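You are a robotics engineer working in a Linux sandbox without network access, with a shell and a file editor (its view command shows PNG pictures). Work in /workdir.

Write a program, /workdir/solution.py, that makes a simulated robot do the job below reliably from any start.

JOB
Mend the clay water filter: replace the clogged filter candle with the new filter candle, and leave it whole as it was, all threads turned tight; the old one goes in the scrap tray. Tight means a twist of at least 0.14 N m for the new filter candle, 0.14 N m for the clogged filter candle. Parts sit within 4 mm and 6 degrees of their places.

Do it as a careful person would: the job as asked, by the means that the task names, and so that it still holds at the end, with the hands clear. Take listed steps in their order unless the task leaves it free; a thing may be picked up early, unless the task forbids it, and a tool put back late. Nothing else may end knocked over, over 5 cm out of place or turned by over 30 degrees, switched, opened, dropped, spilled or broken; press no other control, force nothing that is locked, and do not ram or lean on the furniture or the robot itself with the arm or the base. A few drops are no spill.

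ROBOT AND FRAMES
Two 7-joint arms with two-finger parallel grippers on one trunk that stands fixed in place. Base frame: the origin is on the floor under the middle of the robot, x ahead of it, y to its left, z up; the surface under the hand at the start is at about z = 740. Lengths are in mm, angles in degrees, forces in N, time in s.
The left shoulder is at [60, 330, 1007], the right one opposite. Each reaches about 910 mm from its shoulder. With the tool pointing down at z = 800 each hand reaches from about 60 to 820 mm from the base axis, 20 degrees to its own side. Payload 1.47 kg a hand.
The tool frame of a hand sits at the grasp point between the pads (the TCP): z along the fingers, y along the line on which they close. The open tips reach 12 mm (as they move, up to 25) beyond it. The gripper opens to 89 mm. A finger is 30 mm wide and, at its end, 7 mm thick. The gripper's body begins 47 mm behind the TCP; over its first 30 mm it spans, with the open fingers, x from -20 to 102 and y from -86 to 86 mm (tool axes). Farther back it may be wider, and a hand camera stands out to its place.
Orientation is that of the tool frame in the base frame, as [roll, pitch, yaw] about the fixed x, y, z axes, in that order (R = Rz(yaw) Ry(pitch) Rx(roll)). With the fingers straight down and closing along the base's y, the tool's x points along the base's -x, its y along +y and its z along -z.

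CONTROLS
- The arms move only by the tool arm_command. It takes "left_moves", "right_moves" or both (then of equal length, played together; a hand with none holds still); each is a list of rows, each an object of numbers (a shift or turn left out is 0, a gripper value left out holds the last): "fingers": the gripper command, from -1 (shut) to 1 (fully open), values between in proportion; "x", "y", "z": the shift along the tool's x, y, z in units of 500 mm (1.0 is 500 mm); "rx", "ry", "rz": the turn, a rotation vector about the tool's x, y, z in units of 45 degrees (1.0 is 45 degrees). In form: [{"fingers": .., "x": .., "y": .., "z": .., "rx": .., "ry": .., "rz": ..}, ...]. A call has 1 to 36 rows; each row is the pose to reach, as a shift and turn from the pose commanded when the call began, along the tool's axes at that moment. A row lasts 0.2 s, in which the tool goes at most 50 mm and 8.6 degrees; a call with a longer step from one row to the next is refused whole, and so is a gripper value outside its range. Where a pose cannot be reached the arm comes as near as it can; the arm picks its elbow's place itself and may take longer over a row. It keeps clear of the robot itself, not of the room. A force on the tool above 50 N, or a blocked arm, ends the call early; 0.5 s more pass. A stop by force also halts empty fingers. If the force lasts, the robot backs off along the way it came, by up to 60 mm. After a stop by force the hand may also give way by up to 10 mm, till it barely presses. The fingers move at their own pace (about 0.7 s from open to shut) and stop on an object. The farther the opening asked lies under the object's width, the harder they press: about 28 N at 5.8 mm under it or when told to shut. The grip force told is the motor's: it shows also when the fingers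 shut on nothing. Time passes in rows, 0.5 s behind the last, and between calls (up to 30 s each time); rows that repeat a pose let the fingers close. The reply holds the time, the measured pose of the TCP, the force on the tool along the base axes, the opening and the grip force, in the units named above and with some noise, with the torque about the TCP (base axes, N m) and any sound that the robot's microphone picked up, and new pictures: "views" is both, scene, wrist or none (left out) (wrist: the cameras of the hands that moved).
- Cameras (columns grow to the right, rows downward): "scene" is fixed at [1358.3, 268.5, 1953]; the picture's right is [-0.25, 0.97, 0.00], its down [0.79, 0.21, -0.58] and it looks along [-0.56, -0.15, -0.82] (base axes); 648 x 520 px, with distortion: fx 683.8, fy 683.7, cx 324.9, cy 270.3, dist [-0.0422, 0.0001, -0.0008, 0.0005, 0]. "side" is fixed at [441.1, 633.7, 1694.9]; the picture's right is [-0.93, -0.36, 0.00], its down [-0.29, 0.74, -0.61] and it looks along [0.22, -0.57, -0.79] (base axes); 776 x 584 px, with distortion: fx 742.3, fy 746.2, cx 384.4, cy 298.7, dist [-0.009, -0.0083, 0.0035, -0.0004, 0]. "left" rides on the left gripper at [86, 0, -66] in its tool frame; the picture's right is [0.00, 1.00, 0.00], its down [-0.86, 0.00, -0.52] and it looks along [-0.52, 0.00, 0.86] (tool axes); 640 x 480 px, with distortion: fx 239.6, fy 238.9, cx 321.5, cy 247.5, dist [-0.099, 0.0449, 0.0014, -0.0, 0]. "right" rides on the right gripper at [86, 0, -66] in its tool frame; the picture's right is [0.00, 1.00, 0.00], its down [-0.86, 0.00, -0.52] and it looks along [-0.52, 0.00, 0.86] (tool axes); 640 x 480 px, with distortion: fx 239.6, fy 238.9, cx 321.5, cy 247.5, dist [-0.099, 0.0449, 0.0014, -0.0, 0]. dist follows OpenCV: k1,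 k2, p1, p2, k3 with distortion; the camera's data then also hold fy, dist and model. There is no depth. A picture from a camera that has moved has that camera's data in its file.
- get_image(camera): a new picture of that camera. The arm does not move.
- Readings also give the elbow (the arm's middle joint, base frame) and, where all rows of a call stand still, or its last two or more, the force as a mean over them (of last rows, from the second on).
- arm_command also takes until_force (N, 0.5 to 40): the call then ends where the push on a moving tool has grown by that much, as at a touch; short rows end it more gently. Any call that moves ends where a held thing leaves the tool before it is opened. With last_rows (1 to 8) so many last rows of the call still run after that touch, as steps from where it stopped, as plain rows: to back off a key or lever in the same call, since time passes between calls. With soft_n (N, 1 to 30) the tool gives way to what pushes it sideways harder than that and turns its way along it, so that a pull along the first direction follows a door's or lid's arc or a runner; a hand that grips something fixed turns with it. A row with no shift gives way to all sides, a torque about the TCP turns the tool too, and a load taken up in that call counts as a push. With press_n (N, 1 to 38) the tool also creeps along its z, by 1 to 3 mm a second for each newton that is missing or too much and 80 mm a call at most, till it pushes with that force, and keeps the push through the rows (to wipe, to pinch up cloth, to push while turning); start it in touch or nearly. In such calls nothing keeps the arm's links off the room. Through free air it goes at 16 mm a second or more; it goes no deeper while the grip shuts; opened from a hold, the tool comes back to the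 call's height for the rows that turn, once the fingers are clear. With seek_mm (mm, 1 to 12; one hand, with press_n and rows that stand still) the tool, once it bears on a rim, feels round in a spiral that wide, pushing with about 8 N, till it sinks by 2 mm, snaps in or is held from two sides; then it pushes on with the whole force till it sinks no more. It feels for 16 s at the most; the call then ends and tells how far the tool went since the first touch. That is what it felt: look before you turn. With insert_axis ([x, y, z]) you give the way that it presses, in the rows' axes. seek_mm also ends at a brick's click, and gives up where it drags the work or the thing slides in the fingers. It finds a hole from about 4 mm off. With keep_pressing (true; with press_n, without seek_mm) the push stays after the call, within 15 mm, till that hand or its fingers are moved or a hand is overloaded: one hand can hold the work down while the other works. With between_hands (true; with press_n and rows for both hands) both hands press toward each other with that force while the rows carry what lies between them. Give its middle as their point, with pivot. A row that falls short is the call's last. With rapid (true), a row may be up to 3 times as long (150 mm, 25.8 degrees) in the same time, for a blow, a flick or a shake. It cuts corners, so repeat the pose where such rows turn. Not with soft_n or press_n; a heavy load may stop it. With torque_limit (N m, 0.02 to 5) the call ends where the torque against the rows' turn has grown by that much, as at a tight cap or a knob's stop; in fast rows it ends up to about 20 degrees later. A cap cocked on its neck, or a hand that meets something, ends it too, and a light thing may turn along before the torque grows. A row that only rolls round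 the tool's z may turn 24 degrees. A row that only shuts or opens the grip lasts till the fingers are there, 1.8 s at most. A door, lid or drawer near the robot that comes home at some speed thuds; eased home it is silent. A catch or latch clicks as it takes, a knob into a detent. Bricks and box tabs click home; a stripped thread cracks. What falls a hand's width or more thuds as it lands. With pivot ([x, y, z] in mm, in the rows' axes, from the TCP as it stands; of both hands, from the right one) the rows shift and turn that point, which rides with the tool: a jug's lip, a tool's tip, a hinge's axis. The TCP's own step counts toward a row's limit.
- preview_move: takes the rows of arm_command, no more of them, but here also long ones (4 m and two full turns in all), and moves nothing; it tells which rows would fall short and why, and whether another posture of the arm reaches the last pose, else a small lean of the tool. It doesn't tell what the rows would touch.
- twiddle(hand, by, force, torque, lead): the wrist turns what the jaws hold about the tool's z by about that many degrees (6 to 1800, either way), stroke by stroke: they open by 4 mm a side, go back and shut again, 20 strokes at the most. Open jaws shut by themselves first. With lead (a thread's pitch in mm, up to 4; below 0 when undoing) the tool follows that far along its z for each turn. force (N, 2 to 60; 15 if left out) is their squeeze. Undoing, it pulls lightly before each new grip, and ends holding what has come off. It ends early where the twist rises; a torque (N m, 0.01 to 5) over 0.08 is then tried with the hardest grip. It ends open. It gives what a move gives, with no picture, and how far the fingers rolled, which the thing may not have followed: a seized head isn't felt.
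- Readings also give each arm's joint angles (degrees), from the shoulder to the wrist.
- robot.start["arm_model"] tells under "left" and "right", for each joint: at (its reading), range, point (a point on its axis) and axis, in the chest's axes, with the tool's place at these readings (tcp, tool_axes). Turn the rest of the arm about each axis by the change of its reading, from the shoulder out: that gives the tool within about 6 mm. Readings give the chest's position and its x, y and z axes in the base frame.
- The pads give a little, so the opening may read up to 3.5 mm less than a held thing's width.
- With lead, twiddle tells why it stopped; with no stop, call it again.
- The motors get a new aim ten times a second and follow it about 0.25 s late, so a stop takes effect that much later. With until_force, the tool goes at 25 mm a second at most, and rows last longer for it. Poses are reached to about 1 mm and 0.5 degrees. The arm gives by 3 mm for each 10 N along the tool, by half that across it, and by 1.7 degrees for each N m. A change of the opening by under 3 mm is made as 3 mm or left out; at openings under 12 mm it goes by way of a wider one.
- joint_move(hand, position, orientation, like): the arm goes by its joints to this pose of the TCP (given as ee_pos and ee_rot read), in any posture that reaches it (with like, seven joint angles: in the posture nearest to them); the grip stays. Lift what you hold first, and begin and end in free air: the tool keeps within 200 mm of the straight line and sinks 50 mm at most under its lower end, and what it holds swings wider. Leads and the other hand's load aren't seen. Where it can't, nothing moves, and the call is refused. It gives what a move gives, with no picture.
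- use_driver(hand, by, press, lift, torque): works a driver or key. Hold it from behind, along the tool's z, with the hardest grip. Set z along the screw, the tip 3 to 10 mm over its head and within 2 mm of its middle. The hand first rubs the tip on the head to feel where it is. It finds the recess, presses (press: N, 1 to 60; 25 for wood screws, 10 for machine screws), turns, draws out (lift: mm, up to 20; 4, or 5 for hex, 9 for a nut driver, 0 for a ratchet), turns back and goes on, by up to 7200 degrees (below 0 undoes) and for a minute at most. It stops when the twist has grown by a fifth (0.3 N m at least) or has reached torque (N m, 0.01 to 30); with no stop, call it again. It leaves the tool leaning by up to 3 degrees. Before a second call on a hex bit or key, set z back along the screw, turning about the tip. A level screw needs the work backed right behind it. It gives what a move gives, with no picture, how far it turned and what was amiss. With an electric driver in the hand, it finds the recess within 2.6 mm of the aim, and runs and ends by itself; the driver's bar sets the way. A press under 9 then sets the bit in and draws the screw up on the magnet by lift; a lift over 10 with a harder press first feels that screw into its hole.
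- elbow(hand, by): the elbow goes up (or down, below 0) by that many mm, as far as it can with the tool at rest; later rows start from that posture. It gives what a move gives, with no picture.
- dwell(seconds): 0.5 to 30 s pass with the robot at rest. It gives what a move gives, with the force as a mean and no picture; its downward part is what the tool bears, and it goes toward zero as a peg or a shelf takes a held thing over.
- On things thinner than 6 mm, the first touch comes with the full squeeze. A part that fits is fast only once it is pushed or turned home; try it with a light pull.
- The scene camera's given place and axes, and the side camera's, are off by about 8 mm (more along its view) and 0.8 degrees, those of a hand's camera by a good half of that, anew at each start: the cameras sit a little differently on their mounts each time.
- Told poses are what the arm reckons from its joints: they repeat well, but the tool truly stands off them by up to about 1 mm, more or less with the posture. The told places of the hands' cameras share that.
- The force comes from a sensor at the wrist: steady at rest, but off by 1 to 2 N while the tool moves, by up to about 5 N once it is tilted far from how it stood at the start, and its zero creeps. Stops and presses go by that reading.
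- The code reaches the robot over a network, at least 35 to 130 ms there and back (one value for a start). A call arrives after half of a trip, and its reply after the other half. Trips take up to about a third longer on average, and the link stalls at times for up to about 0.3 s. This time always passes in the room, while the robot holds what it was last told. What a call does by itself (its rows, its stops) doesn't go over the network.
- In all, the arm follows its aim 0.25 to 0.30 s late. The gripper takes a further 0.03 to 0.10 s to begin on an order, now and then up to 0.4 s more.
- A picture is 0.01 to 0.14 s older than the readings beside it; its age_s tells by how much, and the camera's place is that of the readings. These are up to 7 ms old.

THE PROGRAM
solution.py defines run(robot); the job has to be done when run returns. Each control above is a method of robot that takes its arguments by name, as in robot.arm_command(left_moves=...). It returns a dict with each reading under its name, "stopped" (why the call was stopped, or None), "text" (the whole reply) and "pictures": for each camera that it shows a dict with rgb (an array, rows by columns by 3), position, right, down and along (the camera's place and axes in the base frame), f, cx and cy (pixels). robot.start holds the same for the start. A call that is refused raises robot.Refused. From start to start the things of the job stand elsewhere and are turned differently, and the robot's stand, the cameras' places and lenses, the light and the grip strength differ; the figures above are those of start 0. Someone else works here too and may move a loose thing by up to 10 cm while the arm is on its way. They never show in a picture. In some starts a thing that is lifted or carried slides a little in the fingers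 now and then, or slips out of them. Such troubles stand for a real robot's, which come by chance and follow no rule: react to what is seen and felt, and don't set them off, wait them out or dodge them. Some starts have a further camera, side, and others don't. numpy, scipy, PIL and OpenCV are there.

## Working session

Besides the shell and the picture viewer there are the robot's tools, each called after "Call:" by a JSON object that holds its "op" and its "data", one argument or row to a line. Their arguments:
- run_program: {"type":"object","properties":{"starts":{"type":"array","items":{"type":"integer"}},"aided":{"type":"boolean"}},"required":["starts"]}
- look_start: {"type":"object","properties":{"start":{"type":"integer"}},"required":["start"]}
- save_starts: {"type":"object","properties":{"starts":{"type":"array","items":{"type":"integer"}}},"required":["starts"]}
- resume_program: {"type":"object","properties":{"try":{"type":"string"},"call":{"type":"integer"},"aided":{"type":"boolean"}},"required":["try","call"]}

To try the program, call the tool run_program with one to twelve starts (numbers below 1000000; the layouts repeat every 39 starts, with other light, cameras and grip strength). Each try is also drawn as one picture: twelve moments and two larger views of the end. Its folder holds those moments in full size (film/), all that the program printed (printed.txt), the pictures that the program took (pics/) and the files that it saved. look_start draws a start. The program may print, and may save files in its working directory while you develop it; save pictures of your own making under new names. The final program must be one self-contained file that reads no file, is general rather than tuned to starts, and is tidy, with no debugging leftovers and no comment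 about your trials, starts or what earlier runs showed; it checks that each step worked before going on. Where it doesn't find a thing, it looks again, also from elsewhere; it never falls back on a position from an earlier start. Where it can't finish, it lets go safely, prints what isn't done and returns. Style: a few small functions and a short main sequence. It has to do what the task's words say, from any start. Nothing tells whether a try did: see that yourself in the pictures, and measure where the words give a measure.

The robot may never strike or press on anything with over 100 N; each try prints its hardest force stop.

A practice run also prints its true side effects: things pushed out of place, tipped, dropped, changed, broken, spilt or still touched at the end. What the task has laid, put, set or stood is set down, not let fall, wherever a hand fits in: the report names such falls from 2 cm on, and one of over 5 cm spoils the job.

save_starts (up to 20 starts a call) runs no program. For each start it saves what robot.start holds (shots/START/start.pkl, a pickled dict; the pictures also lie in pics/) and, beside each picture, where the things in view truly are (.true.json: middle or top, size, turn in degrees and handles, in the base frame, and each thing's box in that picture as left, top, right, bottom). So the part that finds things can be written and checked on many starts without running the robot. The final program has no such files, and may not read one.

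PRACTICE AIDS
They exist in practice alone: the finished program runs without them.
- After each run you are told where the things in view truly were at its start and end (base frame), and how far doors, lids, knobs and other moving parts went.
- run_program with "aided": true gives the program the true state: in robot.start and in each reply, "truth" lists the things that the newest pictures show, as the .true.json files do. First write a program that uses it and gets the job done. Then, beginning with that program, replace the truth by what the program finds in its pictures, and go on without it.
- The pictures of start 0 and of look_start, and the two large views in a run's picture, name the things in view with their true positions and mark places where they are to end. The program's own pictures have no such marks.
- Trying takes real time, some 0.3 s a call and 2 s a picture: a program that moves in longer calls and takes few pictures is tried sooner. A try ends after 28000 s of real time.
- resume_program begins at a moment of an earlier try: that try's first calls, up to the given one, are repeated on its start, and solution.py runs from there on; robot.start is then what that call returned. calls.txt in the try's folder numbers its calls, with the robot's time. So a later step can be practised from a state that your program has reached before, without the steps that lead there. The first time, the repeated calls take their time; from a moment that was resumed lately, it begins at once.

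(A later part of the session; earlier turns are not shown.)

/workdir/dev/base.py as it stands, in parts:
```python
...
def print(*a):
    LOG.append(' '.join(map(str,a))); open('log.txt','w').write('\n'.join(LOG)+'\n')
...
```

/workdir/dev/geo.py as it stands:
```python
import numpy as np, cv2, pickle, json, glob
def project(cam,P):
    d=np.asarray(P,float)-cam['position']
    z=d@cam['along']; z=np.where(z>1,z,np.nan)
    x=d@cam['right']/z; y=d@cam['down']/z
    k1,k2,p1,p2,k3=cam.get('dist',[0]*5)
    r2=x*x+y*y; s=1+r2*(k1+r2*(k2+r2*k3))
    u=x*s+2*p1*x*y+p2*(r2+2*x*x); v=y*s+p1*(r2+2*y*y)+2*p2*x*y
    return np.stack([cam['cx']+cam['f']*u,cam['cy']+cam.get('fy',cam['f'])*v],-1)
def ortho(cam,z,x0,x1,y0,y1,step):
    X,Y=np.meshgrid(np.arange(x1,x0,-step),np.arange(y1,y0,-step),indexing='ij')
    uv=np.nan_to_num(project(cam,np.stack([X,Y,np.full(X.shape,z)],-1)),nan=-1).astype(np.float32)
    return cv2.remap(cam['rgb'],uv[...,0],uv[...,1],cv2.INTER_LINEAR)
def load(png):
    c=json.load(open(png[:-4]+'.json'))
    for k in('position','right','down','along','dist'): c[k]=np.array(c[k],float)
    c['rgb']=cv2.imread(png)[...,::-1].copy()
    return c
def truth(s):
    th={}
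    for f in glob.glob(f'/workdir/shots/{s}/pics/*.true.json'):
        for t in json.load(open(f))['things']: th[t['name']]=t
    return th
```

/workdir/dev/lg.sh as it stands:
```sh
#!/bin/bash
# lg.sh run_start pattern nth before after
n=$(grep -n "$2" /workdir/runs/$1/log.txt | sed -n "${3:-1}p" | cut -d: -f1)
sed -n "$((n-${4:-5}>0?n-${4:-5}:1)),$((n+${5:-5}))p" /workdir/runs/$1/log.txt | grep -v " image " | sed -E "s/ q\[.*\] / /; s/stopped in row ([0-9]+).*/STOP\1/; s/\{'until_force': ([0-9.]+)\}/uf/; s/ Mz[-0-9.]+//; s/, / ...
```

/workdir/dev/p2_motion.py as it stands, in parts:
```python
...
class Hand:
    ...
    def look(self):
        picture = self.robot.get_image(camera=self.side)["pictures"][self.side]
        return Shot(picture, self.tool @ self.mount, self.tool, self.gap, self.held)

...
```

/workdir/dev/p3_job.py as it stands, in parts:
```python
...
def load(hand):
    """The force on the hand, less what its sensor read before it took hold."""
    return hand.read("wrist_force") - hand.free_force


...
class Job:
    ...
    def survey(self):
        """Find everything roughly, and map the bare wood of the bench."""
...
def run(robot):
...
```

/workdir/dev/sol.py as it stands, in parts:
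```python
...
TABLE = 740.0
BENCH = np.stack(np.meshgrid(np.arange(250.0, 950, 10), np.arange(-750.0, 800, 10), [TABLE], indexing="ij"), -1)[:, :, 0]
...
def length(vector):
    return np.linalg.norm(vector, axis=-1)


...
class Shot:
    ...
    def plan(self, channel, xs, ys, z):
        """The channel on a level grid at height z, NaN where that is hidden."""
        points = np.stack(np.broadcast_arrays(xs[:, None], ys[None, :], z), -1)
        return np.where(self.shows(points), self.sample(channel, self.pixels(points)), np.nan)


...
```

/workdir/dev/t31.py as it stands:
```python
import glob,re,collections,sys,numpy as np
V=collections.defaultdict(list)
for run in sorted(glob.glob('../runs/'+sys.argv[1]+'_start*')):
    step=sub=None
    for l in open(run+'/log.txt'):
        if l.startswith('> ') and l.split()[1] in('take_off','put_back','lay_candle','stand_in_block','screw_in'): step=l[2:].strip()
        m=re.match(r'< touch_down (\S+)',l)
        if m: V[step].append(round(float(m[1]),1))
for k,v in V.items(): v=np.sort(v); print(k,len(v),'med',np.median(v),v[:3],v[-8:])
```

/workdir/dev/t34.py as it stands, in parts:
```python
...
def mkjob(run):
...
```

View /workdir/dev/z.png

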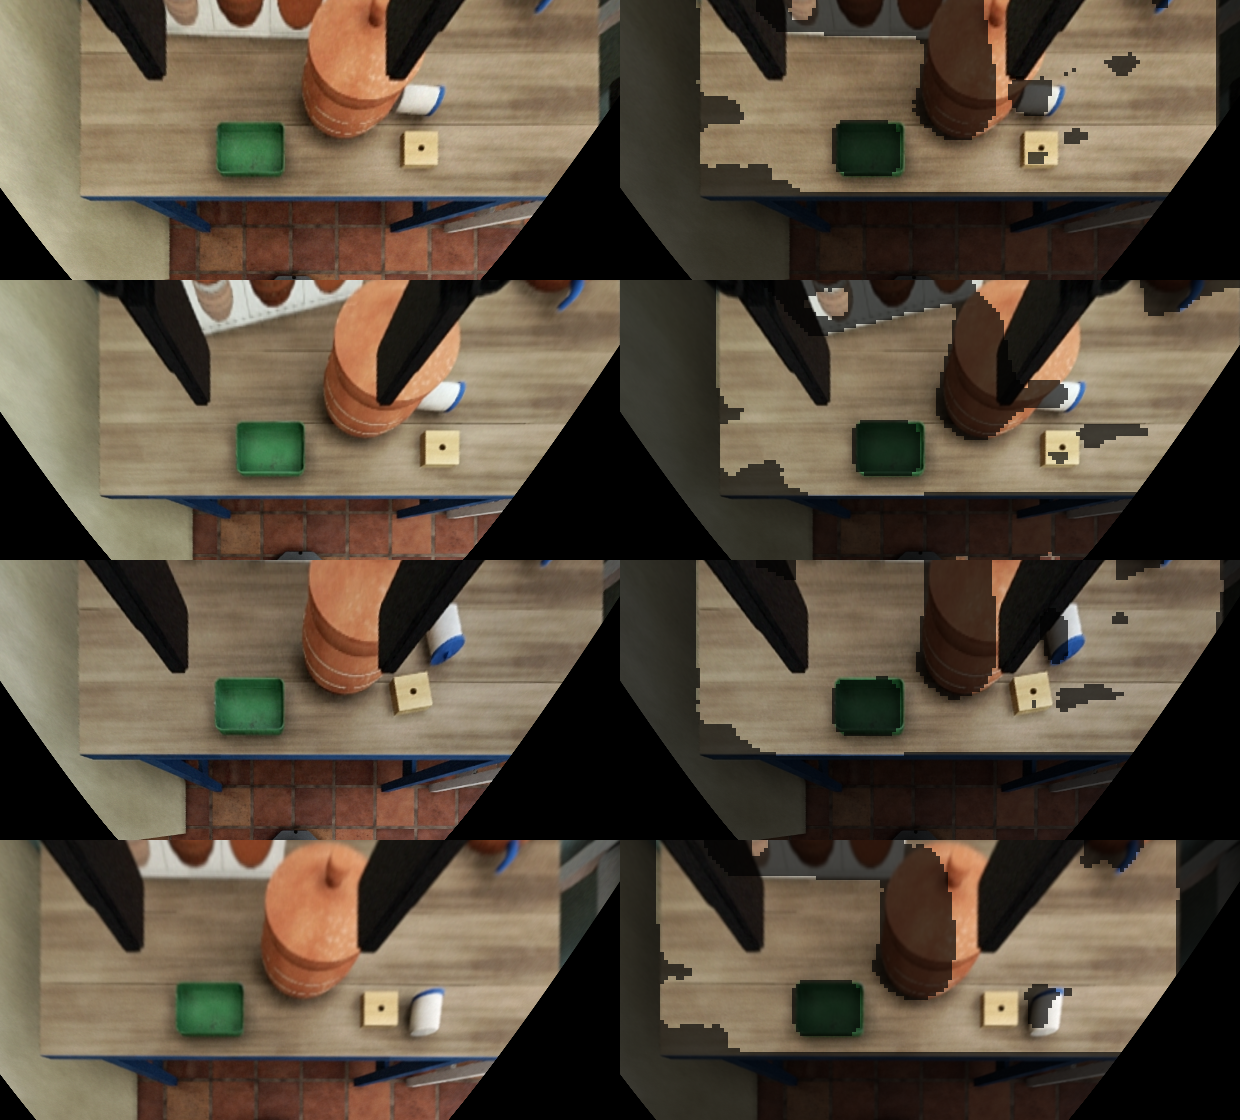

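```bash
cd /workdir/dev; ./lg.sh 016_start60 "SETBACK" 2 14 32
```

```text
#128 [220] r n22  p[670.7 -407.9 895.3] r[-179.7 17.2 143.7] F[-0.3 -0.3 -0.4] g88.4 q7 -121  
#129 [221] r n6  p[668.5 -406.8 830.9] r[-180.0 20.1 165.0] F[-0.6 -0.1 -0.3] g88.4 q7 -137  
   spot new candle True [0.98,0.98] [689.1 -412.9 766.3] ax[-0.966,0.256,-0.024] yaw -14.8 
> take new candle
#131 [222] r n1  p[668.5 -406.9 830.9] r[-180.0 20.1 165.0] F[-0.5 -0.1 -0.2] g66.5 q7 -137  
#132 [224] r n4  p[654.7 -403.6 803.9] r[179.9 21.1 164.9] F[-0.7 -0.1 -0.5] g66.5 q7 -131  
#133 [226] r n7 uf p[667.2 -407.5 769.8] r[179.9 21.4 165.4] F[-0.8 0.0 -0.2] g66.5 q7 -129  
#134 [228] r n1  p[667.1 -407.4 769.9] r[179.9 21.5 165.4] F[-0.5 0.2 -0.1] g49.6 q7 -128  
#135 [230] r n7 uf p[667.2 -407.4 794.7] r[179.9 21.4 165.4] F[-0.5 0.0 -1.7] g49.6 q7 -132  
   hold new candle [0.72,0.33,0.53,0.38,0.41,0.41,0.72,0.85,0.4] change [-0.8 -0.1 0.1 -0.0 0.1 -0.1] [689.9 -413.4 791.3] tilt 91.3 
> stand_in_block
#137 [233] r n22  p[585.0 -361.0 879.9] r[179.8 12.8 99.2] F[-0.4 0.4 0.2] g2.4 q7 -77 STOP13
! SETBACK stand_in_block the new candle slipped out of the fingers
> let_go
#138 [234] r n1  p[584.8 -360.8 879.7] r[179.9 12.8 99.3] F[-0.3 0.3 0.3] g66.0 q7 -77  
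> fit_new
#139 [239] r n21  p[588.4 -383.3 1003.1] r[180.0 0.0 -5.8] F[-0.2 0.4 0.0] g88.7 q7 4  ['heard: crash']
   spot new candle False [0.03,0.24,0.24,0.28,0.36,0.23,0.24,0.36,0.3,0.13,0.38,0.2,0.29,0.33] [588.6 -383.4 873.0] ax[-0.161,0.979,0.127] yaw 97.7 
> look_around new candle
#141 [243] r n9  p[562.6 -195.7 1047.0] r[179.7 -25.1 15.0] F[-0.6 0.1 -0.6] g88.7 q7 -9  
   spot new candle False [0.24,0.12,0.29,0.48,0.07,0.51,0.28,0.41,0.45,0.25,0.29,0.3] [588.6 -383.4 873.0] ax[-0.161,0.979,0.127] yaw 97.7 
#143 [249] r n12  p[624.2 -535.0 1045.3] r[-179.6 -24.7 -20.1] F[-0.7 -0.1 -0.4] g88.7 q7 2  
   spot new candle False [0.23,0.12,0.19,0.23,0.0,0.22,0.08,0.3,0.25,0.16,0.31,0.25] [588.6 -383.4 873.0] ax[-0.161,0.979,0.127] yaw 97.7 
#145 [256] r n17  p[631.3 0.2 1045.4] r[179.7 -24.7 30.2] F[-0.2 0.1 -0.6] g88.7 q7 13  
   spot new candle False [0.12,0.18,0.42,0.32,0.0,0.46,0.26,0.26,0.2,0.2,0.25,0.21] [588.6 -383.4 873.0] ax[-0.161,0.979,0.127] yaw 97.7 
#147 [262] r n10  p[356.6 -32.3 1045.8] r[180.0 -25.4 44.9] F[-0.3 0.2 -0.4] g88.7 q7 -26  
   spot new candle False [0.26,0.37,0.38,0.35,0.0,0.38,0.19,0.24,0.26,0.25,0.17,0.21] [588.6 -383.4 873.0] ax[-0.161,0.979,0.127] yaw 97.7 
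! SETBACK look_around the new candle is nowhere to be seen
> let_go
> fit_new
#149 [269] r n15  p[589.1 -383.3 1003.3] r[179.8 0.3 -5.6] F[0.1 0.3 0.1] g88.7 q7 4  
   spot new candle False [0.0,0.24,0.27,0.33,0.3,0.31,0.24,0.33,0.37,0.45,0.24,0.29,0.14,0.31] [588.6 -383.4 873.0] ax[-0.161,0.979,0.127] yaw 97.7 
> look_around new candle
#151 [273] r n9  p[562.2 -195.6 1047.1] r[180.0 -25.4 14.9] F[-0.6 -0.3 -0.4] g88.7 q7 -9  
   spot new candle False [0.27,0.15,0.29,0.38,0.1,0.39,0.33,0.26,0.21,0.5,0.37,0.24] [588.6 -383.4 873.0] ax[-0.161,0.979,0.127] yaw 97.7 
#153 [279] r n12  p[624.1 -534.9 1046.9] r[179.7 -24.8 -19.8] F[-0.5 -0.1 -0.5] g88.7 q7 2  
   spot new candle False [0.38,0.23,0.23,0.25,0.0,0.38,0.35,0.18,0.18,0.35,0.31,0.24] [588.6 -383.4 873.0] ax[-0.161,0.979,0.127] yaw 97.7 
```

View /workdir/runs/016_start60/film.png

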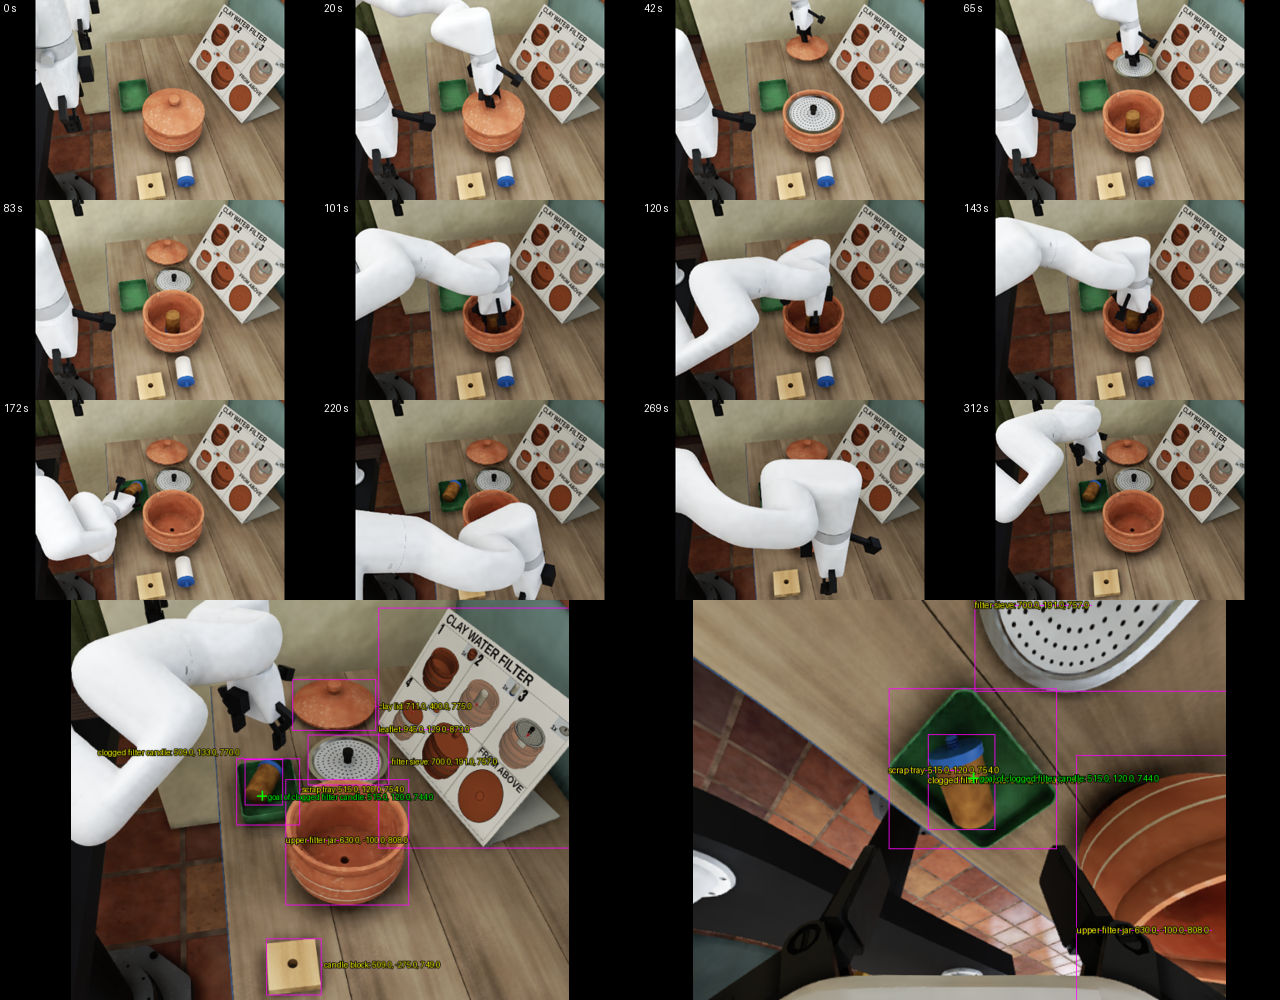

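```bash
cd /workdir/dev; grep -n "heard" ../runs/01[256]_start*/log.txt | sed -E 's/ r\[.*q\[[^]]*\]//' | cut -c9-250; echo; ./lg.sh 016_start60 "> fit_new" 1 0 14; grep -c . ../runs/016_start60/calls.txt; sed -n 137,139p ../runs/016_start60/calls.txt | cut -c1-300
```

```text
012_start11/log.txt:80:#45 [79] l n20  p[637.5 296.0 1047.4] stopped in row 12 (left hand): the held thing left the tool; the commanded pose is now the measured one ['heard: thud']
012_start7/log.txt:245:#128 [236] l n1  p[356.4 32.7 1047.7]  ['heard: thud']
016_start60/log.txt:217:#139 [239] r n21  p[588.4 -383.3 1003.1]  ['heard: crash']

> fit_new
#107 [187] r n14  p[630.5 -269.2 895.4] r[-179.8 -0.2 6.2] F[-0.3 0.4 0.1] g88.7 q7 9  
   spot new candle True [0.8,0.94] [634.0 -269.5 766.4] ax[0.092,0.996,-0.023] yaw -95.2 
   spot block True [1.0] [521.6 -289.8 749.2] ax[0.001,0.0,1.0] yaw 0.4 
> pick_candle new candle
#110 [191] r n18  p[633.9 -269.1 831.1] r[179.8 -1.2 -95.2] F[0.1 0.3 0.5] g88.7 q7 107  
   spot new candle True [0.95,1.0] [633.1 -269.6 766.3] ax[0.095,0.995,-0.021] yaw -95.4 
> take new candle
#112 [193] r n1  p[634.0 -269.2 831.3] r[179.9 -1.2 -95.2] F[0.0 0.4 0.3] g66.0 q7 107  
#113 [194] r n4  p[633.1 -268.2 806.3] r[180.0 -1.4 -95.7] F[-0.1 0.3 0.0] g66.0 q7 109  
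#114 [197] r n7 uf p[633.3 -269.5 771.3] r[179.9 -1.4 -95.2] F[0.0 0.5 -0.1] g66.0 q7 109  
#115 [198] r n1  p[633.3 -269.5 771.5] r[-180.0 -1.3 -95.2] F[0.0 0.5 0.0] g49.6 q7 108  
165
137 233.0 s arm_command
138 234.4 s arm_command
139 239.2 s arm_command
```

```bash
cd /workdir/dev; for r in $(grep -l "slipped" ../runs/01[0256]_start*/log.txt ../runs/00*/log.txt); do d=$(basename $(dirname $r)); for k in $(seq $(grep -c "SETBACK.*slipped" $r)); do echo == $d; W=140 ./lg.sh $d "SETBACK.*slipped" $k 6 0 | grep -v "^>" | tail -4; done; done
```

```text
== 010_start10
#100 [181] r n1  p[476.4 -242.9 769.7] r[180.0 21.7 -173.7] F[0.8 0.2 0.0] g49.2 q7 -116  
#101 [184] r n5  p[475.9 -242.7 794.1] r[-180.0 21.5 -173.7] F[0.0 0.3 -1.7] g49.2 q7 -139  
#102 [185] r n22  p[476.8 -242.8 878.7] r[179.7 21.3 -175.9] F[0.3 0.1 -0.2] g0.0 q7 -172 STOP4
! SETBACK stand_in_block the new candle slipped out of the fingers
== 010_start11
#175 [321] l n7 uf p[700.8 520.0 808.1] r[180.0 -0.7 -28.4] F[0.2 -0.3 -0.3] g88.7 q7 -48  
#176 [323] l n1  p[700.5 520.1 807.8] r[180.0 -0.6 -28.4] F[-1.3 -1.3 -0.1] g35.2 q7 -48  
#177 [325] l n5  p[701.8 520.0 834.5] r[180.0 -0.6 -28.4] F[-0.4 -0.5 0.4] g0.0 q7 -48 STOP5
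! SETBACK put_back the lid slipped out of the fingers
== 010_start8
< touch_down 21.265687316973867
! SETBACK let_go the lid met something before it was down
#186 [327] l n17  p[598.9 333.3 982.6] r[-179.6 0.1 -36.0] F[-0.7 -0.1 0.3] g0.0 q7 -37 STOP6
! SETBACK put_back the lid slipped out of the fingers
== 010_start9
#9 [20] l n7 uf p[579.1 51.6 936.5] r[179.7 -0.4 -28.5] F[0.1 -0.1 -0.2] g88.7 q7 -6  
#10 [21] l n1  p[578.9 51.2 935.7] r[179.7 -0.3 -28.5] F[-1.6 -0.2 1.4] g35.1 q7 -6  
#11 [23] l n5  p[578.9 50.9 962.5] r[179.7 -0.4 -28.6] F[-0.6 0.8 2.3] g0.0 q7 -5 STOP5
! SETBACK take_off the lid slipped out of the fingers
== 010_start9
#19 [33] l n1  p[578.9 51.4 935.5] r[-179.9 -0.4 -28.6] F[-0.6 0.5 1.7] g35.1 q7 -5  
#20 [35] l n5  p[579.2 51.5 960.3] r[-179.9 -0.2 -28.6] F[-0.3 0.5 -4.9] g35.1 q7 -4  
#21 [36] l n17  p[588.3 123.2 991.6] r[-180.0 -0.3 -28.8] F[0.2 0.3 0.2] g0.0 q7 -11 STOP3
! SETBACK take_off the lid slipped out of the fingers
== 012_start11
   spot sieve False [0.0,0.2,0.27,0.1,0.28] [361.5 29.8 1034.6] ax[-0.301,0.302,0.905] yaw -13.9 T[367.0,24.0,1013.0] y-111.0 t25
! SETBACK look_around the sieve is nowhere to be seen
#45 [79] l n20  p[637.5 296.0 1047.4] r[179.8 -1.3 -29.8] F[0.7 -0.5 0.1] g0.0 q7 -6 STOP12
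! SETBACK let_go the sieve slipped out of the fingers
== 012_start8
#10 [22] l n1  p[578.1 -48.6 935.6] r[179.6 -0.2 -36.5] F[-0.3 -0.3 0.9] g35.7 q7 -3  
#11 [24] l n5  p[577.2 -48.7 959.7] r[179.6 -0.1 -36.5] F[-0.3 0.2 -0.1] g32.3 q7 -3  
#12 [28] l n17  p[601.3 370.1 836.5] r[-179.9 -0.2 -36.1] F[0.2 0.4 0.3] g0.0 q7 -48 STOP17
! SETBACK take_off the lid slipped out of the fingers
== 016_start60
#11 [22] l n7 uf p[625.8 -96.1 963.6] r[-179.8 -12.1 -37.0] F[0.3 0.4 -5.3] g35.5 q7 -6  
   hold lid [0.92] change [0.3 -0.1 -0.4 -0.1 -0.2 -0.0] [629.3 -98.6 927.5] tilt 0.1 
#13 [24] l n19  p[641.6 3.2 993.2] r[-179.8 -12.2 -36.9] F[0.2 0.2 -0.7] g0.0 q7 -15 STOP4
! SETBACK put_aside the lid slipped out of the fingers
== 016_start60
#135 [230] r n7 uf p[667.2 -407.4 794.7] r[179.9 21.4 165.4] F[-0.5 0.0 -1.7] g49.6 q7 -132  
   hold new candle [0.72,0.33,0.53,0.38,0.41,0.41,0.72,0.85,0.4] change [-0.8 -0.1 0.1 -0.0 0.1 -0.1] [689.9 -413.4 791.3] tilt 91.3 
#137 [233] r n22  p[585.0 -361.0 879.9] r[179.8 12.8 99.2] F[-0.4 0.4 0.2] g2.4 q7 -77 STOP13
! SETBACK stand_in_block the new candle slipped out of the fingers
== 016_start61
#183 [348] l n7 uf p[705.1 484.3 835.5] r[-179.9 -16.0 -31.3] F[0.3 0.1 -4.9] g35.7 q7 -59  
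   hold lid [1.0] change [0.5 0.0 -0.6 0.3 -0.3 0.0] [711.4 480.7 799.7] tilt 0.5 
#185 [350] l n21  p[704.3 484.5 974.2] r[-179.6 -16.3 -31.3] F[0.4 0.1 0.0] g0.0 q7 -54 STOP5
! SETBACK put_back the lid slipped out of the fingers
== 016_start61
#196 [369] l n7 uf p[704.2 482.3 835.4] r[-179.9 -15.6 -31.8] F[0.0 0.1 -5.0] g35.7 q7 -60  
   hold lid [1.0] change [0.6 0.0 -0.8 -0.0 0.1 0.0] [710.3 478.5 799.6] tilt 0.3 
#198 [371] l n20  p[704.1 483.2 976.2] r[-179.8 -15.6 -31.8] F[0.1 0.2 -0.7] g0.0 q7 -55 STOP4
! SETBACK put_back the lid slipped out of the fingers
== 007_start0
#11 [21] l n1  p[627.3 -47.4 947.6] r[179.9 -5.9 -32.8] F[-0.5 -0.7 0.6] g35.5 q7 -13 el[220,148,1180]  
#12 [23] l n5  p[627.2 -47.5 972.1] r[-179.6 -6.0 -32.8] F[0.2 -0.1 -4.4] g35.5 q7 -12 el[222,152,1181]  
#13 [25] l n19  p[666.9 110.4 1002.7] r[-179.9 -6.1 -33.5] F[0.1 0.2 0.2] g0.0 q7 -28 el[226,202,1218] STOP6
! SETBACK take_off the lid slipped out of the fingers
== 009_start0
#458 [554] r n4 {'press_n': 5,'torque_limit': 0.08} p[640.3 -44.7 823.1] r[179.7 0.0 -100.0] F[-1.8 -1.8 0.2] g44.1 q7 119 el[261,-196,1181]
#459 [555] r n4 {'press_n': 5,'torque_limit': 0.08} p[639.9 -47.0 823.8] r[179.6 -0.1 -101.8] F[-1.3 -3.6 0.6] g40.1 q7 121 el[261,-197,1182
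#460 [556] r n4 {'press_n': 8} p[640.5 -51.5 820.9] r[179.4 -0.2 -106.0] F[-3.3 -9.3 2.8] g0.0 q7 124 el[261,-196,1181]  
! SETBACK tighten the new candle slipped out of the fingers
== 009_start0
#459 [555] r n4 {'press_n': 5,'torque_limit': 0.08} p[639.9 -47.0 823.8] r[179.6 -0.1 -101.8] F[-1.3 -3.6 0.6] g40.1 q7 121 el[261,-197,1182
#460 [556] r n4 {'press_n': 8} p[640.5 -51.5 820.9] r[179.4 -0.2 -106.0] F[-3.3 -9.3 2.8] g0.0 q7 124 el[261,-196,1181]  
! SETBACK tighten the new candle slipped out of the fingers
! SETBACK screw_in the new candle slipped out of the fingers
== 009_start0
#460 [556] r n4 {'press_n': 8} p[640.5 -51.5 820.9] r[179.4 -0.2 -106.0] F[-3.3 -9.3 2.8] g0.0 q7 124 el[261,-196,1181]  
! SETBACK tighten the new candle slipped out of the fingers
! SETBACK screw_in the new candle slipped out of the fingers
! SETBACK fit_new the new candle slipped out of the fingers
== 009_start0
#815 [967] r n8 {'press_n': 5,'torque_limit': 0.08} p[670.2 -7.5 831.8] r[179.5 0.2 -53.4] F[3.4 -0.9 0.0] g46.0 q7 78 el[293,-194,1133] STO
#816 [968] r n8 {'press_n': 5,'torque_limit': 0.08} p[671.4 -9.9 832.1] r[179.6 -0.1 -55.5] F[4.9 -1.5 -0.2] g42.4 q7 80 el[293,-194,1134] S
#817 [969] r n8 {'press_n': 5,'torque_limit': 0.08} p[674.7 -18.0 832.9] r[180.0 -0.6 -60.1] F[2.8 -5.6 3.2] g22.0 q7 84 el[291,-195,1137] S
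! SETBACK tighten the new candle slipped out of the fingers
== 009_start0
#816 [968] r n8 {'press_n': 5,'torque_limit': 0.08} p[671.4 -9.9 832.1] r[179.6 -0.1 -55.5] F[4.9 -1.5 -0.2] g42.4 q7 80 el[293,-194,1134] S
#817 [969] r n8 {'press_n': 5,'torque_limit': 0.08} p[674.7 -18.0 832.9] r[180.0 -0.6 -60.1] F[2.8 -5.6 3.2] g22.0 q7 84 el[291,-195,1137] S
! SETBACK tighten the new candle slipped out of the fingers
! SETBACK screw_in the new candle slipped out of the fingers
== 009_start0
#817 [969] r n8 {'press_n': 5,'torque_limit': 0.08} p[674.7 -18.0 832.9] r[180.0 -0.6 -60.1] F[2.8 -5.6 3.2] g22.0 q7 84 el[291,-195,1137] S
! SETBACK tighten the new candle slipped out of the fingers
! SETBACK screw_in the new candle slipped out of the fingers
! SETBACK fit_new the new candle slipped out of the fingers
== 009_start1
#10 [22] l n1  p[579.7 1.1 936.5] r[179.9 -0.1 -33.3] F[-0.9 -0.8 0.1] g35.7 q7 -7 el[207,203,1233]  
#11 [23] l n5  p[580.0 1.1 961.4] r[179.9 -0.1 -33.3] F[-0.1 0.0 -4.7] g35.7 q7 -6 el[206,206,1235]  
#12 [25] l n17  p[594.1 160.8 991.8] r[179.9 -0.1 -33.0] F[0.3 0.4 -0.1] g0.0 q7 -20 el[182,266,1271] STOP6
! SETBACK take_off the lid slipped out of the fingers
```

```bash
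cd /workdir/dev; ./lg.sh 016_start60 "> stand_in_block" 1 3 22; cat ../runs/016_start60/calls.txt | head -3; ls ../runs/016_start60/
```

```text
#135 [230] r n7 uf p[667.2 -407.4 794.7] r[179.9 21.4 165.4] F[-0.5 0.0 -1.7] g49.6 q7 -132  
   hold new candle [0.72,0.33,0.53,0.38,0.41,0.41,0.72,0.85,0.4] change [-0.8 -0.1 0.1 -0.0 0.1 -0.1] [689.9 -413.4 791.3] tilt 91.3 
> stand_in_block
#137 [233] r n22  p[585.0 -361.0 879.9] r[179.8 12.8 99.2] F[-0.4 0.4 0.2] g2.4 q7 -77 STOP13
! SETBACK stand_in_block the new candle slipped out of the fingers
> let_go
#138 [234] r n1  p[584.8 -360.8 879.7] r[179.9 12.8 99.3] F[-0.3 0.3 0.3] g66.0 q7 -77  
> fit_new
#139 [239] r n21  p[588.4 -383.3 1003.1] r[180.0 0.0 -5.8] F[-0.2 0.4 0.0] g88.7 q7 4  ['heard: crash']
   spot new candle False [0.03,0.24,0.24,0.28,0.36,0.23,0.24,0.36,0.3,0.13,0.38,0.2,0.29,0.33] [588.6 -383.4 873.0] ax[-0.161,0.979,0.127] yaw 97.7 
> look_around new candle
#141 [243] r n9  p[562.6 -195.7 1047.0] r[179.7 -25.1 15.0] F[-0.6 0.1 -0.6] g88.7 q7 -9  
   spot new candle False [0.24,0.12,0.29,0.48,0.07,0.51,0.28,0.41,0.45,0.25,0.29,0.3] [588.6 -383.4 873.0] ax[-0.161,0.979,0.127] yaw 97.7 
#143 [249] r n12  p[624.2 -535.0 1045.3] r[-179.6 -24.7 -20.1] F[-0.7 -0.1 -0.4] g88.7 q7 2  
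   spot new candle False [0.23,0.12,0.19,0.23,0.0,0.22,0.08,0.3,0.25,0.16,0.31,0.25] [588.6 -383.4 873.0] ax[-0.161,0.979,0.127] yaw 97.7 
#145 [256] r n17  p[631.3 0.2 1045.4] r[179.7 -24.7 30.2] F[-0.2 0.1 -0.6] g88.7 q7 13  
   spot new candle False [0.12,0.18,0.42,0.32,0.0,0.46,0.26,0.26,0.2,0.2,0.25,0.21] [588.6 -383.4 873.0] ax[-0.161,0.979,0.127] yaw 97.7 
#147 [262] r n10  p[356.6 -32.3 1045.8] r[180.0 -25.4 44.9] F[-0.3 0.2 -0.4] g88.7 q7 -26  
   spot new candle False [0.26,0.37,0.38,0.35,0.0,0.38,0.19,0.24,0.26,0.25,0.17,0.21] [588.6 -383.4 873.0] ax[-0.161,0.979,0.127] yaw 97.7 
! SETBACK look_around the new candle is nowhere to be seen
1 0.4 s get_image
2 0.5 s get_image
3 7.0 s arm_command
calls.txt
film
film.png
log.txt
pics
printed.txt
solution.py
```

```bash
cd /workdir/dev; ./lg.sh 016_start53 "SETBACK" 1 8 1; ./lg.sh 016_start62 "SETBACK" 1 8 14; python3 t31.py 016
```

```text
   spot clogged candle False [0.48,0.63,0.48,0.46,0.37,0.27,0.63,0.63,0.56,0.46,0.45,0.25,0.26,0.28] [513.3 270.4 781.7] ax[0.002,0.966,0.26] yaw -102.2 
> look_around clogged candle
#89 [161] l n10  p[563.0 194.9 1047.4] r[-180.0 -24.8 -15.2] F[1.1 -0.7 -0.3] g88.7 q7 2  
   spot clogged candle True [0.56,0.43,0.31,0.31,0.57,0.71,0.73,0.58,0.63,0.47,0.51,0.46] [511.0 259.0 794.2] ax[0.016,0.995,-0.098] yaw -90.7 
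#91 [167] l n10  p[510.5 259.4 923.8] r[-179.8 -0.1 -8.9] F[0.3 -0.2 0.4] g88.7 q7 0  
   spot clogged candle True [0.48,0.73,0.48,0.42,0.36,0.29,0.73,0.75,0.6,0.74,0.48,0.54,0.26,0.33] [511.1 259.8 790.4] ax[-0.026,0.975,-0.22] yaw -88.8 
! SETBACK scrap_old the clogged candle is not in the tray
> let_go
   spot lid True [1.0] [690.7 529.7 774.6] ax[-0.003,0.001,1.0] yaw 0.0 
> take lid
#180 [338] l n4  p[690.3 529.9 843.7] r[-179.8 -0.2 -32.5] F[0.1 0.1 -0.1] g88.8 q7 -60  
#181 [340] l n7 uf p[690.8 529.7 807.5] r[179.7 -0.1 -32.0] F[-0.2 0.3 0.3] g88.8 q7 -60  
#182 [341] l n1  p[690.6 529.7 807.6] r[179.7 -0.1 -32.0] F[-1.2 -0.1 0.1] g35.6 q7 -60  
#183 [343] l n7 uf p[691.4 529.9 822.7] r[179.8 -0.2 -32.0] F[-0.2 0.3 0.2] g36.0 q7 -60 STOP5
#184 [344] l n1  p[691.0 529.9 820.8] r[179.7 -0.1 -32.0] F[-0.1 0.0 0.3] g88.8 q7 -60  
#185 [346] l n3  p[690.6 530.1 876.5] r[179.7 -0.2 -32.0] F[-0.2 0.1 0.1] g88.8 q7 -59  
! SETBACK put_back the lid is caught on something
> let_go
> put_back lid
#186 [350] l n18  p[578.7 0.7 936.2] r[179.9 0.2 -32.4] F[-0.3 0.4 0.3] g88.8 q7 -5  
   spot jar True [1.0] [580.2 0.5 808.1] ax[0.0,0.0,1.0] yaw -0.0 
#188 [354] l n18  p[693.0 529.6 879.3] r[-180.0 -0.3 -32.0] F[-0.6 0.1 0.4] g88.8 q7 -59  
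   spot lid True [1.0] [690.2 530.1 774.5] ax[-0.003,0.001,1.0] yaw 0.0 
> take lid
#190 [356] l n4  p[690.0 530.1 843.9] r[-180.0 -0.3 -32.5] F[0.0 -0.1 0.2] g88.8 q7 -60  
#191 [358] l n7 uf p[689.9 530.2 807.7] r[-180.0 -0.3 -32.5] F[-0.3 0.2 0.2] g88.8 q7 -61  
#192 [360] l n1  p[690.0 530.0 807.8] r[-179.9 0.1 -32.5] F[-1.0 0.2 0.1] g35.6 q7 -60  
#193 [362] l n7 uf p[690.0 530.5 832.6] r[180.0 0.1 -32.5] F[-0.5 0.0 -4.3] g35.6 q7 -60  
take_off lid 12 med 0.4 [-0.3 -0.2 -0.2] [0.3 0.3 0.5 0.5 0.6 0.7 0.7 3.8]
take_off sieve 34 med 12.25 [-0.5 -0.3 -0.2] [ 14.6  14.7  14.8  15.   59.4  60.8  61.1 135. ]
lay_candle 14 med 0.30000000000000004 [-0.5 -0.5 -0.4] [0.2 0.4 0.5 0.5 0.7 1.1 1.2 2.3]
stand_in_block 11 med 3.3 [-0.2  0.4  2.4] [ 2.9  2.9  3.3  3.7  3.7  4.   4.2 13.4]
screw_in 10 med 1.6 [1.3 1.5 1.6] [1.6 1.6 1.6 1.6 1.9 2.  2.1 4.2]
put_back sieve 10 med -0.05 [-0.3 -0.3 -0.2] [-0.2 -0.2 -0.1 -0.   0.1  0.1  0.2  2.1]
put_back lid 10 med 0.55 [0.3 0.4 0.4] [0.4 0.5 0.5 0.6 0.7 0.7 0.8 2.4]
```

```bash
cd /workdir/dev; ./lg.sh 016_start60 "> fit_new" 1 -15 38; echo; ./lg.sh 016_start58 "> fit_new" 1 -8 42 | grep -v "^#"; 
```

```text
./lg.sh: line 4: n--15>0?n--15:1: arithmetic syntax error in expression (error token is "15>0?n--15:1")
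./lg.sh: line 4: n--8>0?n--8:1: arithmetic syntax error in expression (error token is "8>0?n--8:1")
```

```bash
cd /workdir/dev; ./lg.sh 016_start60 "> take new" 1 0 26; echo; ./lg.sh 016_start58 "> fit_new" 1 0 62 | grep -v "^#"; 
```

```text
> take new candle
#112 [193] r n1  p[634.0 -269.2 831.3] r[179.9 -1.2 -95.2] F[0.0 0.4 0.3] g66.0 q7 107  
#113 [194] r n4  p[633.1 -268.2 806.3] r[180.0 -1.4 -95.7] F[-0.1 0.3 0.0] g66.0 q7 109  
#114 [197] r n7 uf p[633.3 -269.5 771.3] r[179.9 -1.4 -95.2] F[0.0 0.5 -0.1] g66.0 q7 109  
#115 [198] r n1  p[633.3 -269.5 771.5] r[-180.0 -1.3 -95.2] F[0.0 0.5 0.0] g49.6 q7 108  
#116 [200] r n7 uf p[633.7 -269.7 797.1] r[-180.0 -1.3 -95.1] F[0.1 0.3 -1.6] g49.6 q7 108  
   hold new candle [0.89] change [-0.2 -0.0 -0.3 -0.0 -1.0 0.1] [633.8 -269.5 792.2] tilt 90.3 
> put_aside
> lay_candle
#118 preview every row is in reach
#119 [206] r n20  p[689.1 -410.1 800.9] r[-179.9 -1.0 -15.3] F[-0.1 0.0 -1.6] g49.1 q7 18  
   hold new candle [0.75,0.75,0.4,0.34,0.36,0.77,0.39,0.21,0.34] change [-0.2 -0.1 0.4 0.0 0.1 0.0] [688.7 -409.9 795.5] tilt 90.2 
> touch_down
#121 [207] r n2  p[690.5 -410.4 801.6] r[-179.9 -1.1 -14.8] F[-0.2 0.4 -1.5] g49.1 q7 17  
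#122 [210] r n17 uf p[691.0 -410.8 771.9] r[180.0 -0.7 -14.8] F[-0.3 0.3 0.4] g49.1 q7 17 STOP14
< touch_down -0.4567056531002436
#123 [211] r n1  p[690.5 -410.6 771.7] r[180.0 -0.7 -14.8] F[-0.4 0.0 0.1] g66.5 q7 17  
#124 [213] r n3  p[690.2 -410.4 827.7] r[-179.9 -0.7 -14.9] F[0.1 0.5 0.1] g66.5 q7 16  
#125 [214] r n6  p[690.5 -409.8 895.8] r[179.9 -0.1 -7.6] F[-0.2 0.5 0.0] g88.4 q7 8  
   spot new candle True [0.82,0.97] [690.5 -413.0 766.0] ax[-0.966,0.258,0.002] yaw 165.5 
   spot block True [0.94] [521.9 -290.2 749.2] ax[0.002,0.001,1.0] yaw 0.4 
> pick_candle new candle
#128 [220] r n22  p[670.7 -407.9 895.3] r[-179.7 17.2 143.7] F[-0.3 -0.3 -0.4] g88.4 q7 -121  

> fit_new
   spot new candle True [0.73,0.81] [461.7 -231.1 766.3] ax[0.208,0.978,-0.024] yaw -102.0 
   spot block True [0.92] [472.2 -139.0 749.3] ax[0.001,-0.0,1.0] yaw -0.8 
> pick_candle new candle
   spot new candle True [0.65,0.72,0.63,0.54,0.5,0.26,0.72,0.72,0.55,0.43,0.29,0.08,0.3,0.12] [459.6 -230.9 765.9] ax[0.212,0.977,-0.026] yaw -102.3 
> take new candle
   hold new candle [0.72,0.43,0.69,0.28,0.22,0.24,0.21,0.2,0.41] change [1.5 -0.0 -2.4 -0.0 2.5 -0.0] [459.9 -228.8 790.6] tilt 89.1 
> stand_in_block
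   spot block True [1.0] [471.6 -138.5 749.8] ax[0.002,0.0,1.0] yaw -1.0 
   hold new candle [0.78] change [-0.3 -0.0 -0.4 0.0 0.2 0.0] [406.7 -169.4 869.1] tilt 67.7 
   hold new candle [0.8] change [-0.0 -0.1 0.2 -0.0 0.5 -0.1] [471.4 -137.7 835.1] tilt 0.9 
> touch_down
   hold new candle [0.79] change [-0.0 0.0 -0.0 -0.0 -0.0 -0.0] [471.3 -138.9 809.2] tilt 0.2 
< touch_down 13.410109197548877
> touch_down
< touch_down 4.210109197548832
   spot new candle True [0.68,0.63,0.32,0.29,0.38,1.0,1.0,0.39,0.5,0.19,0.24,0.27,0.25] [473.0 -142.6 799.4] ax[0.004,-0.004,1.0] yaw 0.0 
   spot block False [0.46,0.46,0.36,0.39,0.33] [471.6 -138.5 749.8] ax[0.002,0.0,1.0] yaw -1.0 
> pick_candle new candle
   spot new candle True [0.72] [472.3 -142.1 795.1] ax[0.001,-0.001,1.0] yaw 0.0 
> take new candle
   hold new candle [0.46,0.69,0.86,0.82,0.58,0.52,0.54,0.47,0.46] change [-0.2 -0.0 9.9 0.0 0.8 -0.0] [472.2 -143.0 810.5] tilt 0.7 
```

```bash
cd /workdir/dev; cat > t35.py <<'E'
from t34 import *
from multiprocessing import Pool
def one(run):
    j=mkjob(run); j.look_around=lambda *a:None; j.use=lambda h:h
    shots=[j.right.look(),j.left.look()]
    try: j.survey()
    except Exception as e: return None
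    C=[np.stack([s.plan(k,BENCH[:,0,0],BENCH[0,:,1],TABLE) for k in('r','b','light')],-1) for s in shots]
    return run[8:],C,{t.name:t.pose for t in j.things},j.bare
runs=sorted(glob.glob('../runs/01[23456]_start*'))
with Pool(2) as p: R=[r for r in p.map(one,runs) if r]
pickle.dump(R,open('/tmp/bare.pkl','wb')); print(len(R))
E
python3 t35.py; cat > t36.py <<'E'
from ds import *
import cv2
R=pickle.load(open('/tmp/bare.pkl','rb')); ims=[]
for name,C,P,bare in R:
    if name not in('016_start59','016_start60','016_start62','015_start48'): continue
    near=length((BENCH-P['jar'][:3,3])[...,:2])<324
    for c in C:
        c=c-np.nanmedian(c[near],axis=0)
        ims.append(np.hstack([cv2.applyColorMap(np.clip(np.nan_to_num(c[...,k],nan=-9)/s*128+128,0,255).astype(np.uint8)[::-1,::-1],cv2.COLORMAP_JET) for k,s in enumerate((.15,.25,1))]))
cv2.imwrite('z.png',cv2.resize(np.vstack(ims),None,fx=2.5,fy=2.2,interpolation=cv2.INTER_NEAREST))
E
python3 t36.py
```

```text
56
```

View /workdir/dev/z.png

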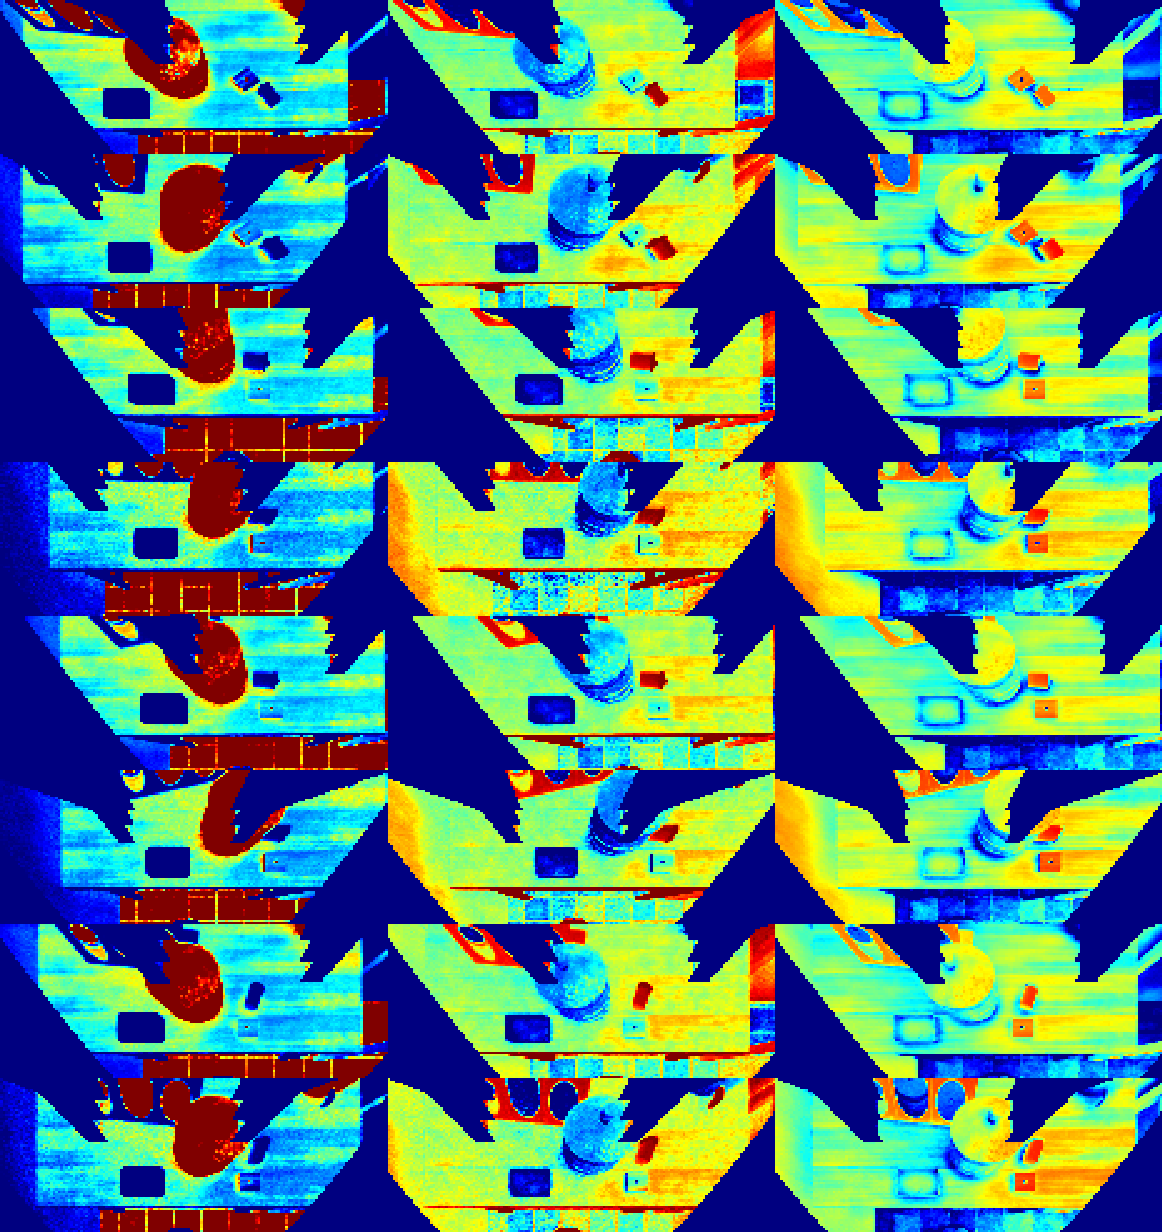

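```bash
cd /workdir/dev; cat > t37.py <<'E'
from ds import *
from scipy.ndimage import binary_opening, label
R=pickle.load(open('/tmp/bare.pkl','rb')); A=[]
for name,C,P,bare in R:
    J=P['jar'][:3,3]; d=BENCH-J
    near=length(d[...,:2])<324
    tray=(abs(d[...,0]+115)<85)&(abs(d[...,1]-220)<110)
    edge=BENCH[:,0,0][np.argmax(bare[:,abs(d[0,:,1]+330)<60].mean(1)>0.5)]
    wood=(d[...,1]>150)&(d[...,1]<625)&(BENCH[...,0]>edge+15)&(BENCH[...,0]<760)&~tray
    wall=(d[...,1]>675)|((BENCH[...,0]<edge-25)&(d[...,1]>480))
    c=C[1]-np.nanmedian(C[1][near],axis=0)
    c=c-np.median(c[(abs(c)<(.07,.1,.6)).all(-1)],axis=0)
    f=lambda m,k,q:np.nanpercentile(median_filter(np.nan_to_num(c[...,k],nan=-9),3)[m&~np.isnan(c[...,0])&(median_filter(np.nan_to_num(c[...,k],nan=-9),3)>-5)],q) if (m&~np.isnan(c[...,0])).any() else np.nan
    A.append([edge-J[0],f(wood,0,0.5),f(wood,0,99.5),f(wall,0,99),f(wood,1,.5),f(wood,1,99.5),f(wood,2,.5),f(wood,2,99.5)])
A=np.array(A); np.set_printoptions(precision=3); print(np.nanpercentile(A,[0,5,50,95,100],axis=0)); print(np.sort(A[:,1]-A[:,3])[:10])
E
python3 t37.py
```

```text
[[-308.073   -0.75     0.023   -0.092   -0.293    0.011   -1.633    0.141]
 [-209.258   -0.146    0.028   -0.089   -0.084    0.023   -1.56     0.161]
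 [-206.439   -0.056    0.037   -0.077   -0.043    0.038   -0.471    0.205]
 [-203.235   -0.05     0.051   -0.059   -0.031    0.164   -0.268    0.386]
 [-201.894   -0.047    0.403    0.273   -0.029    0.174   -0.258    0.51 ]]
[-0.679 -0.323 -0.291 -0.163 -0.102 -0.086 -0.072 -0.055 -0.052 -0.051]
```

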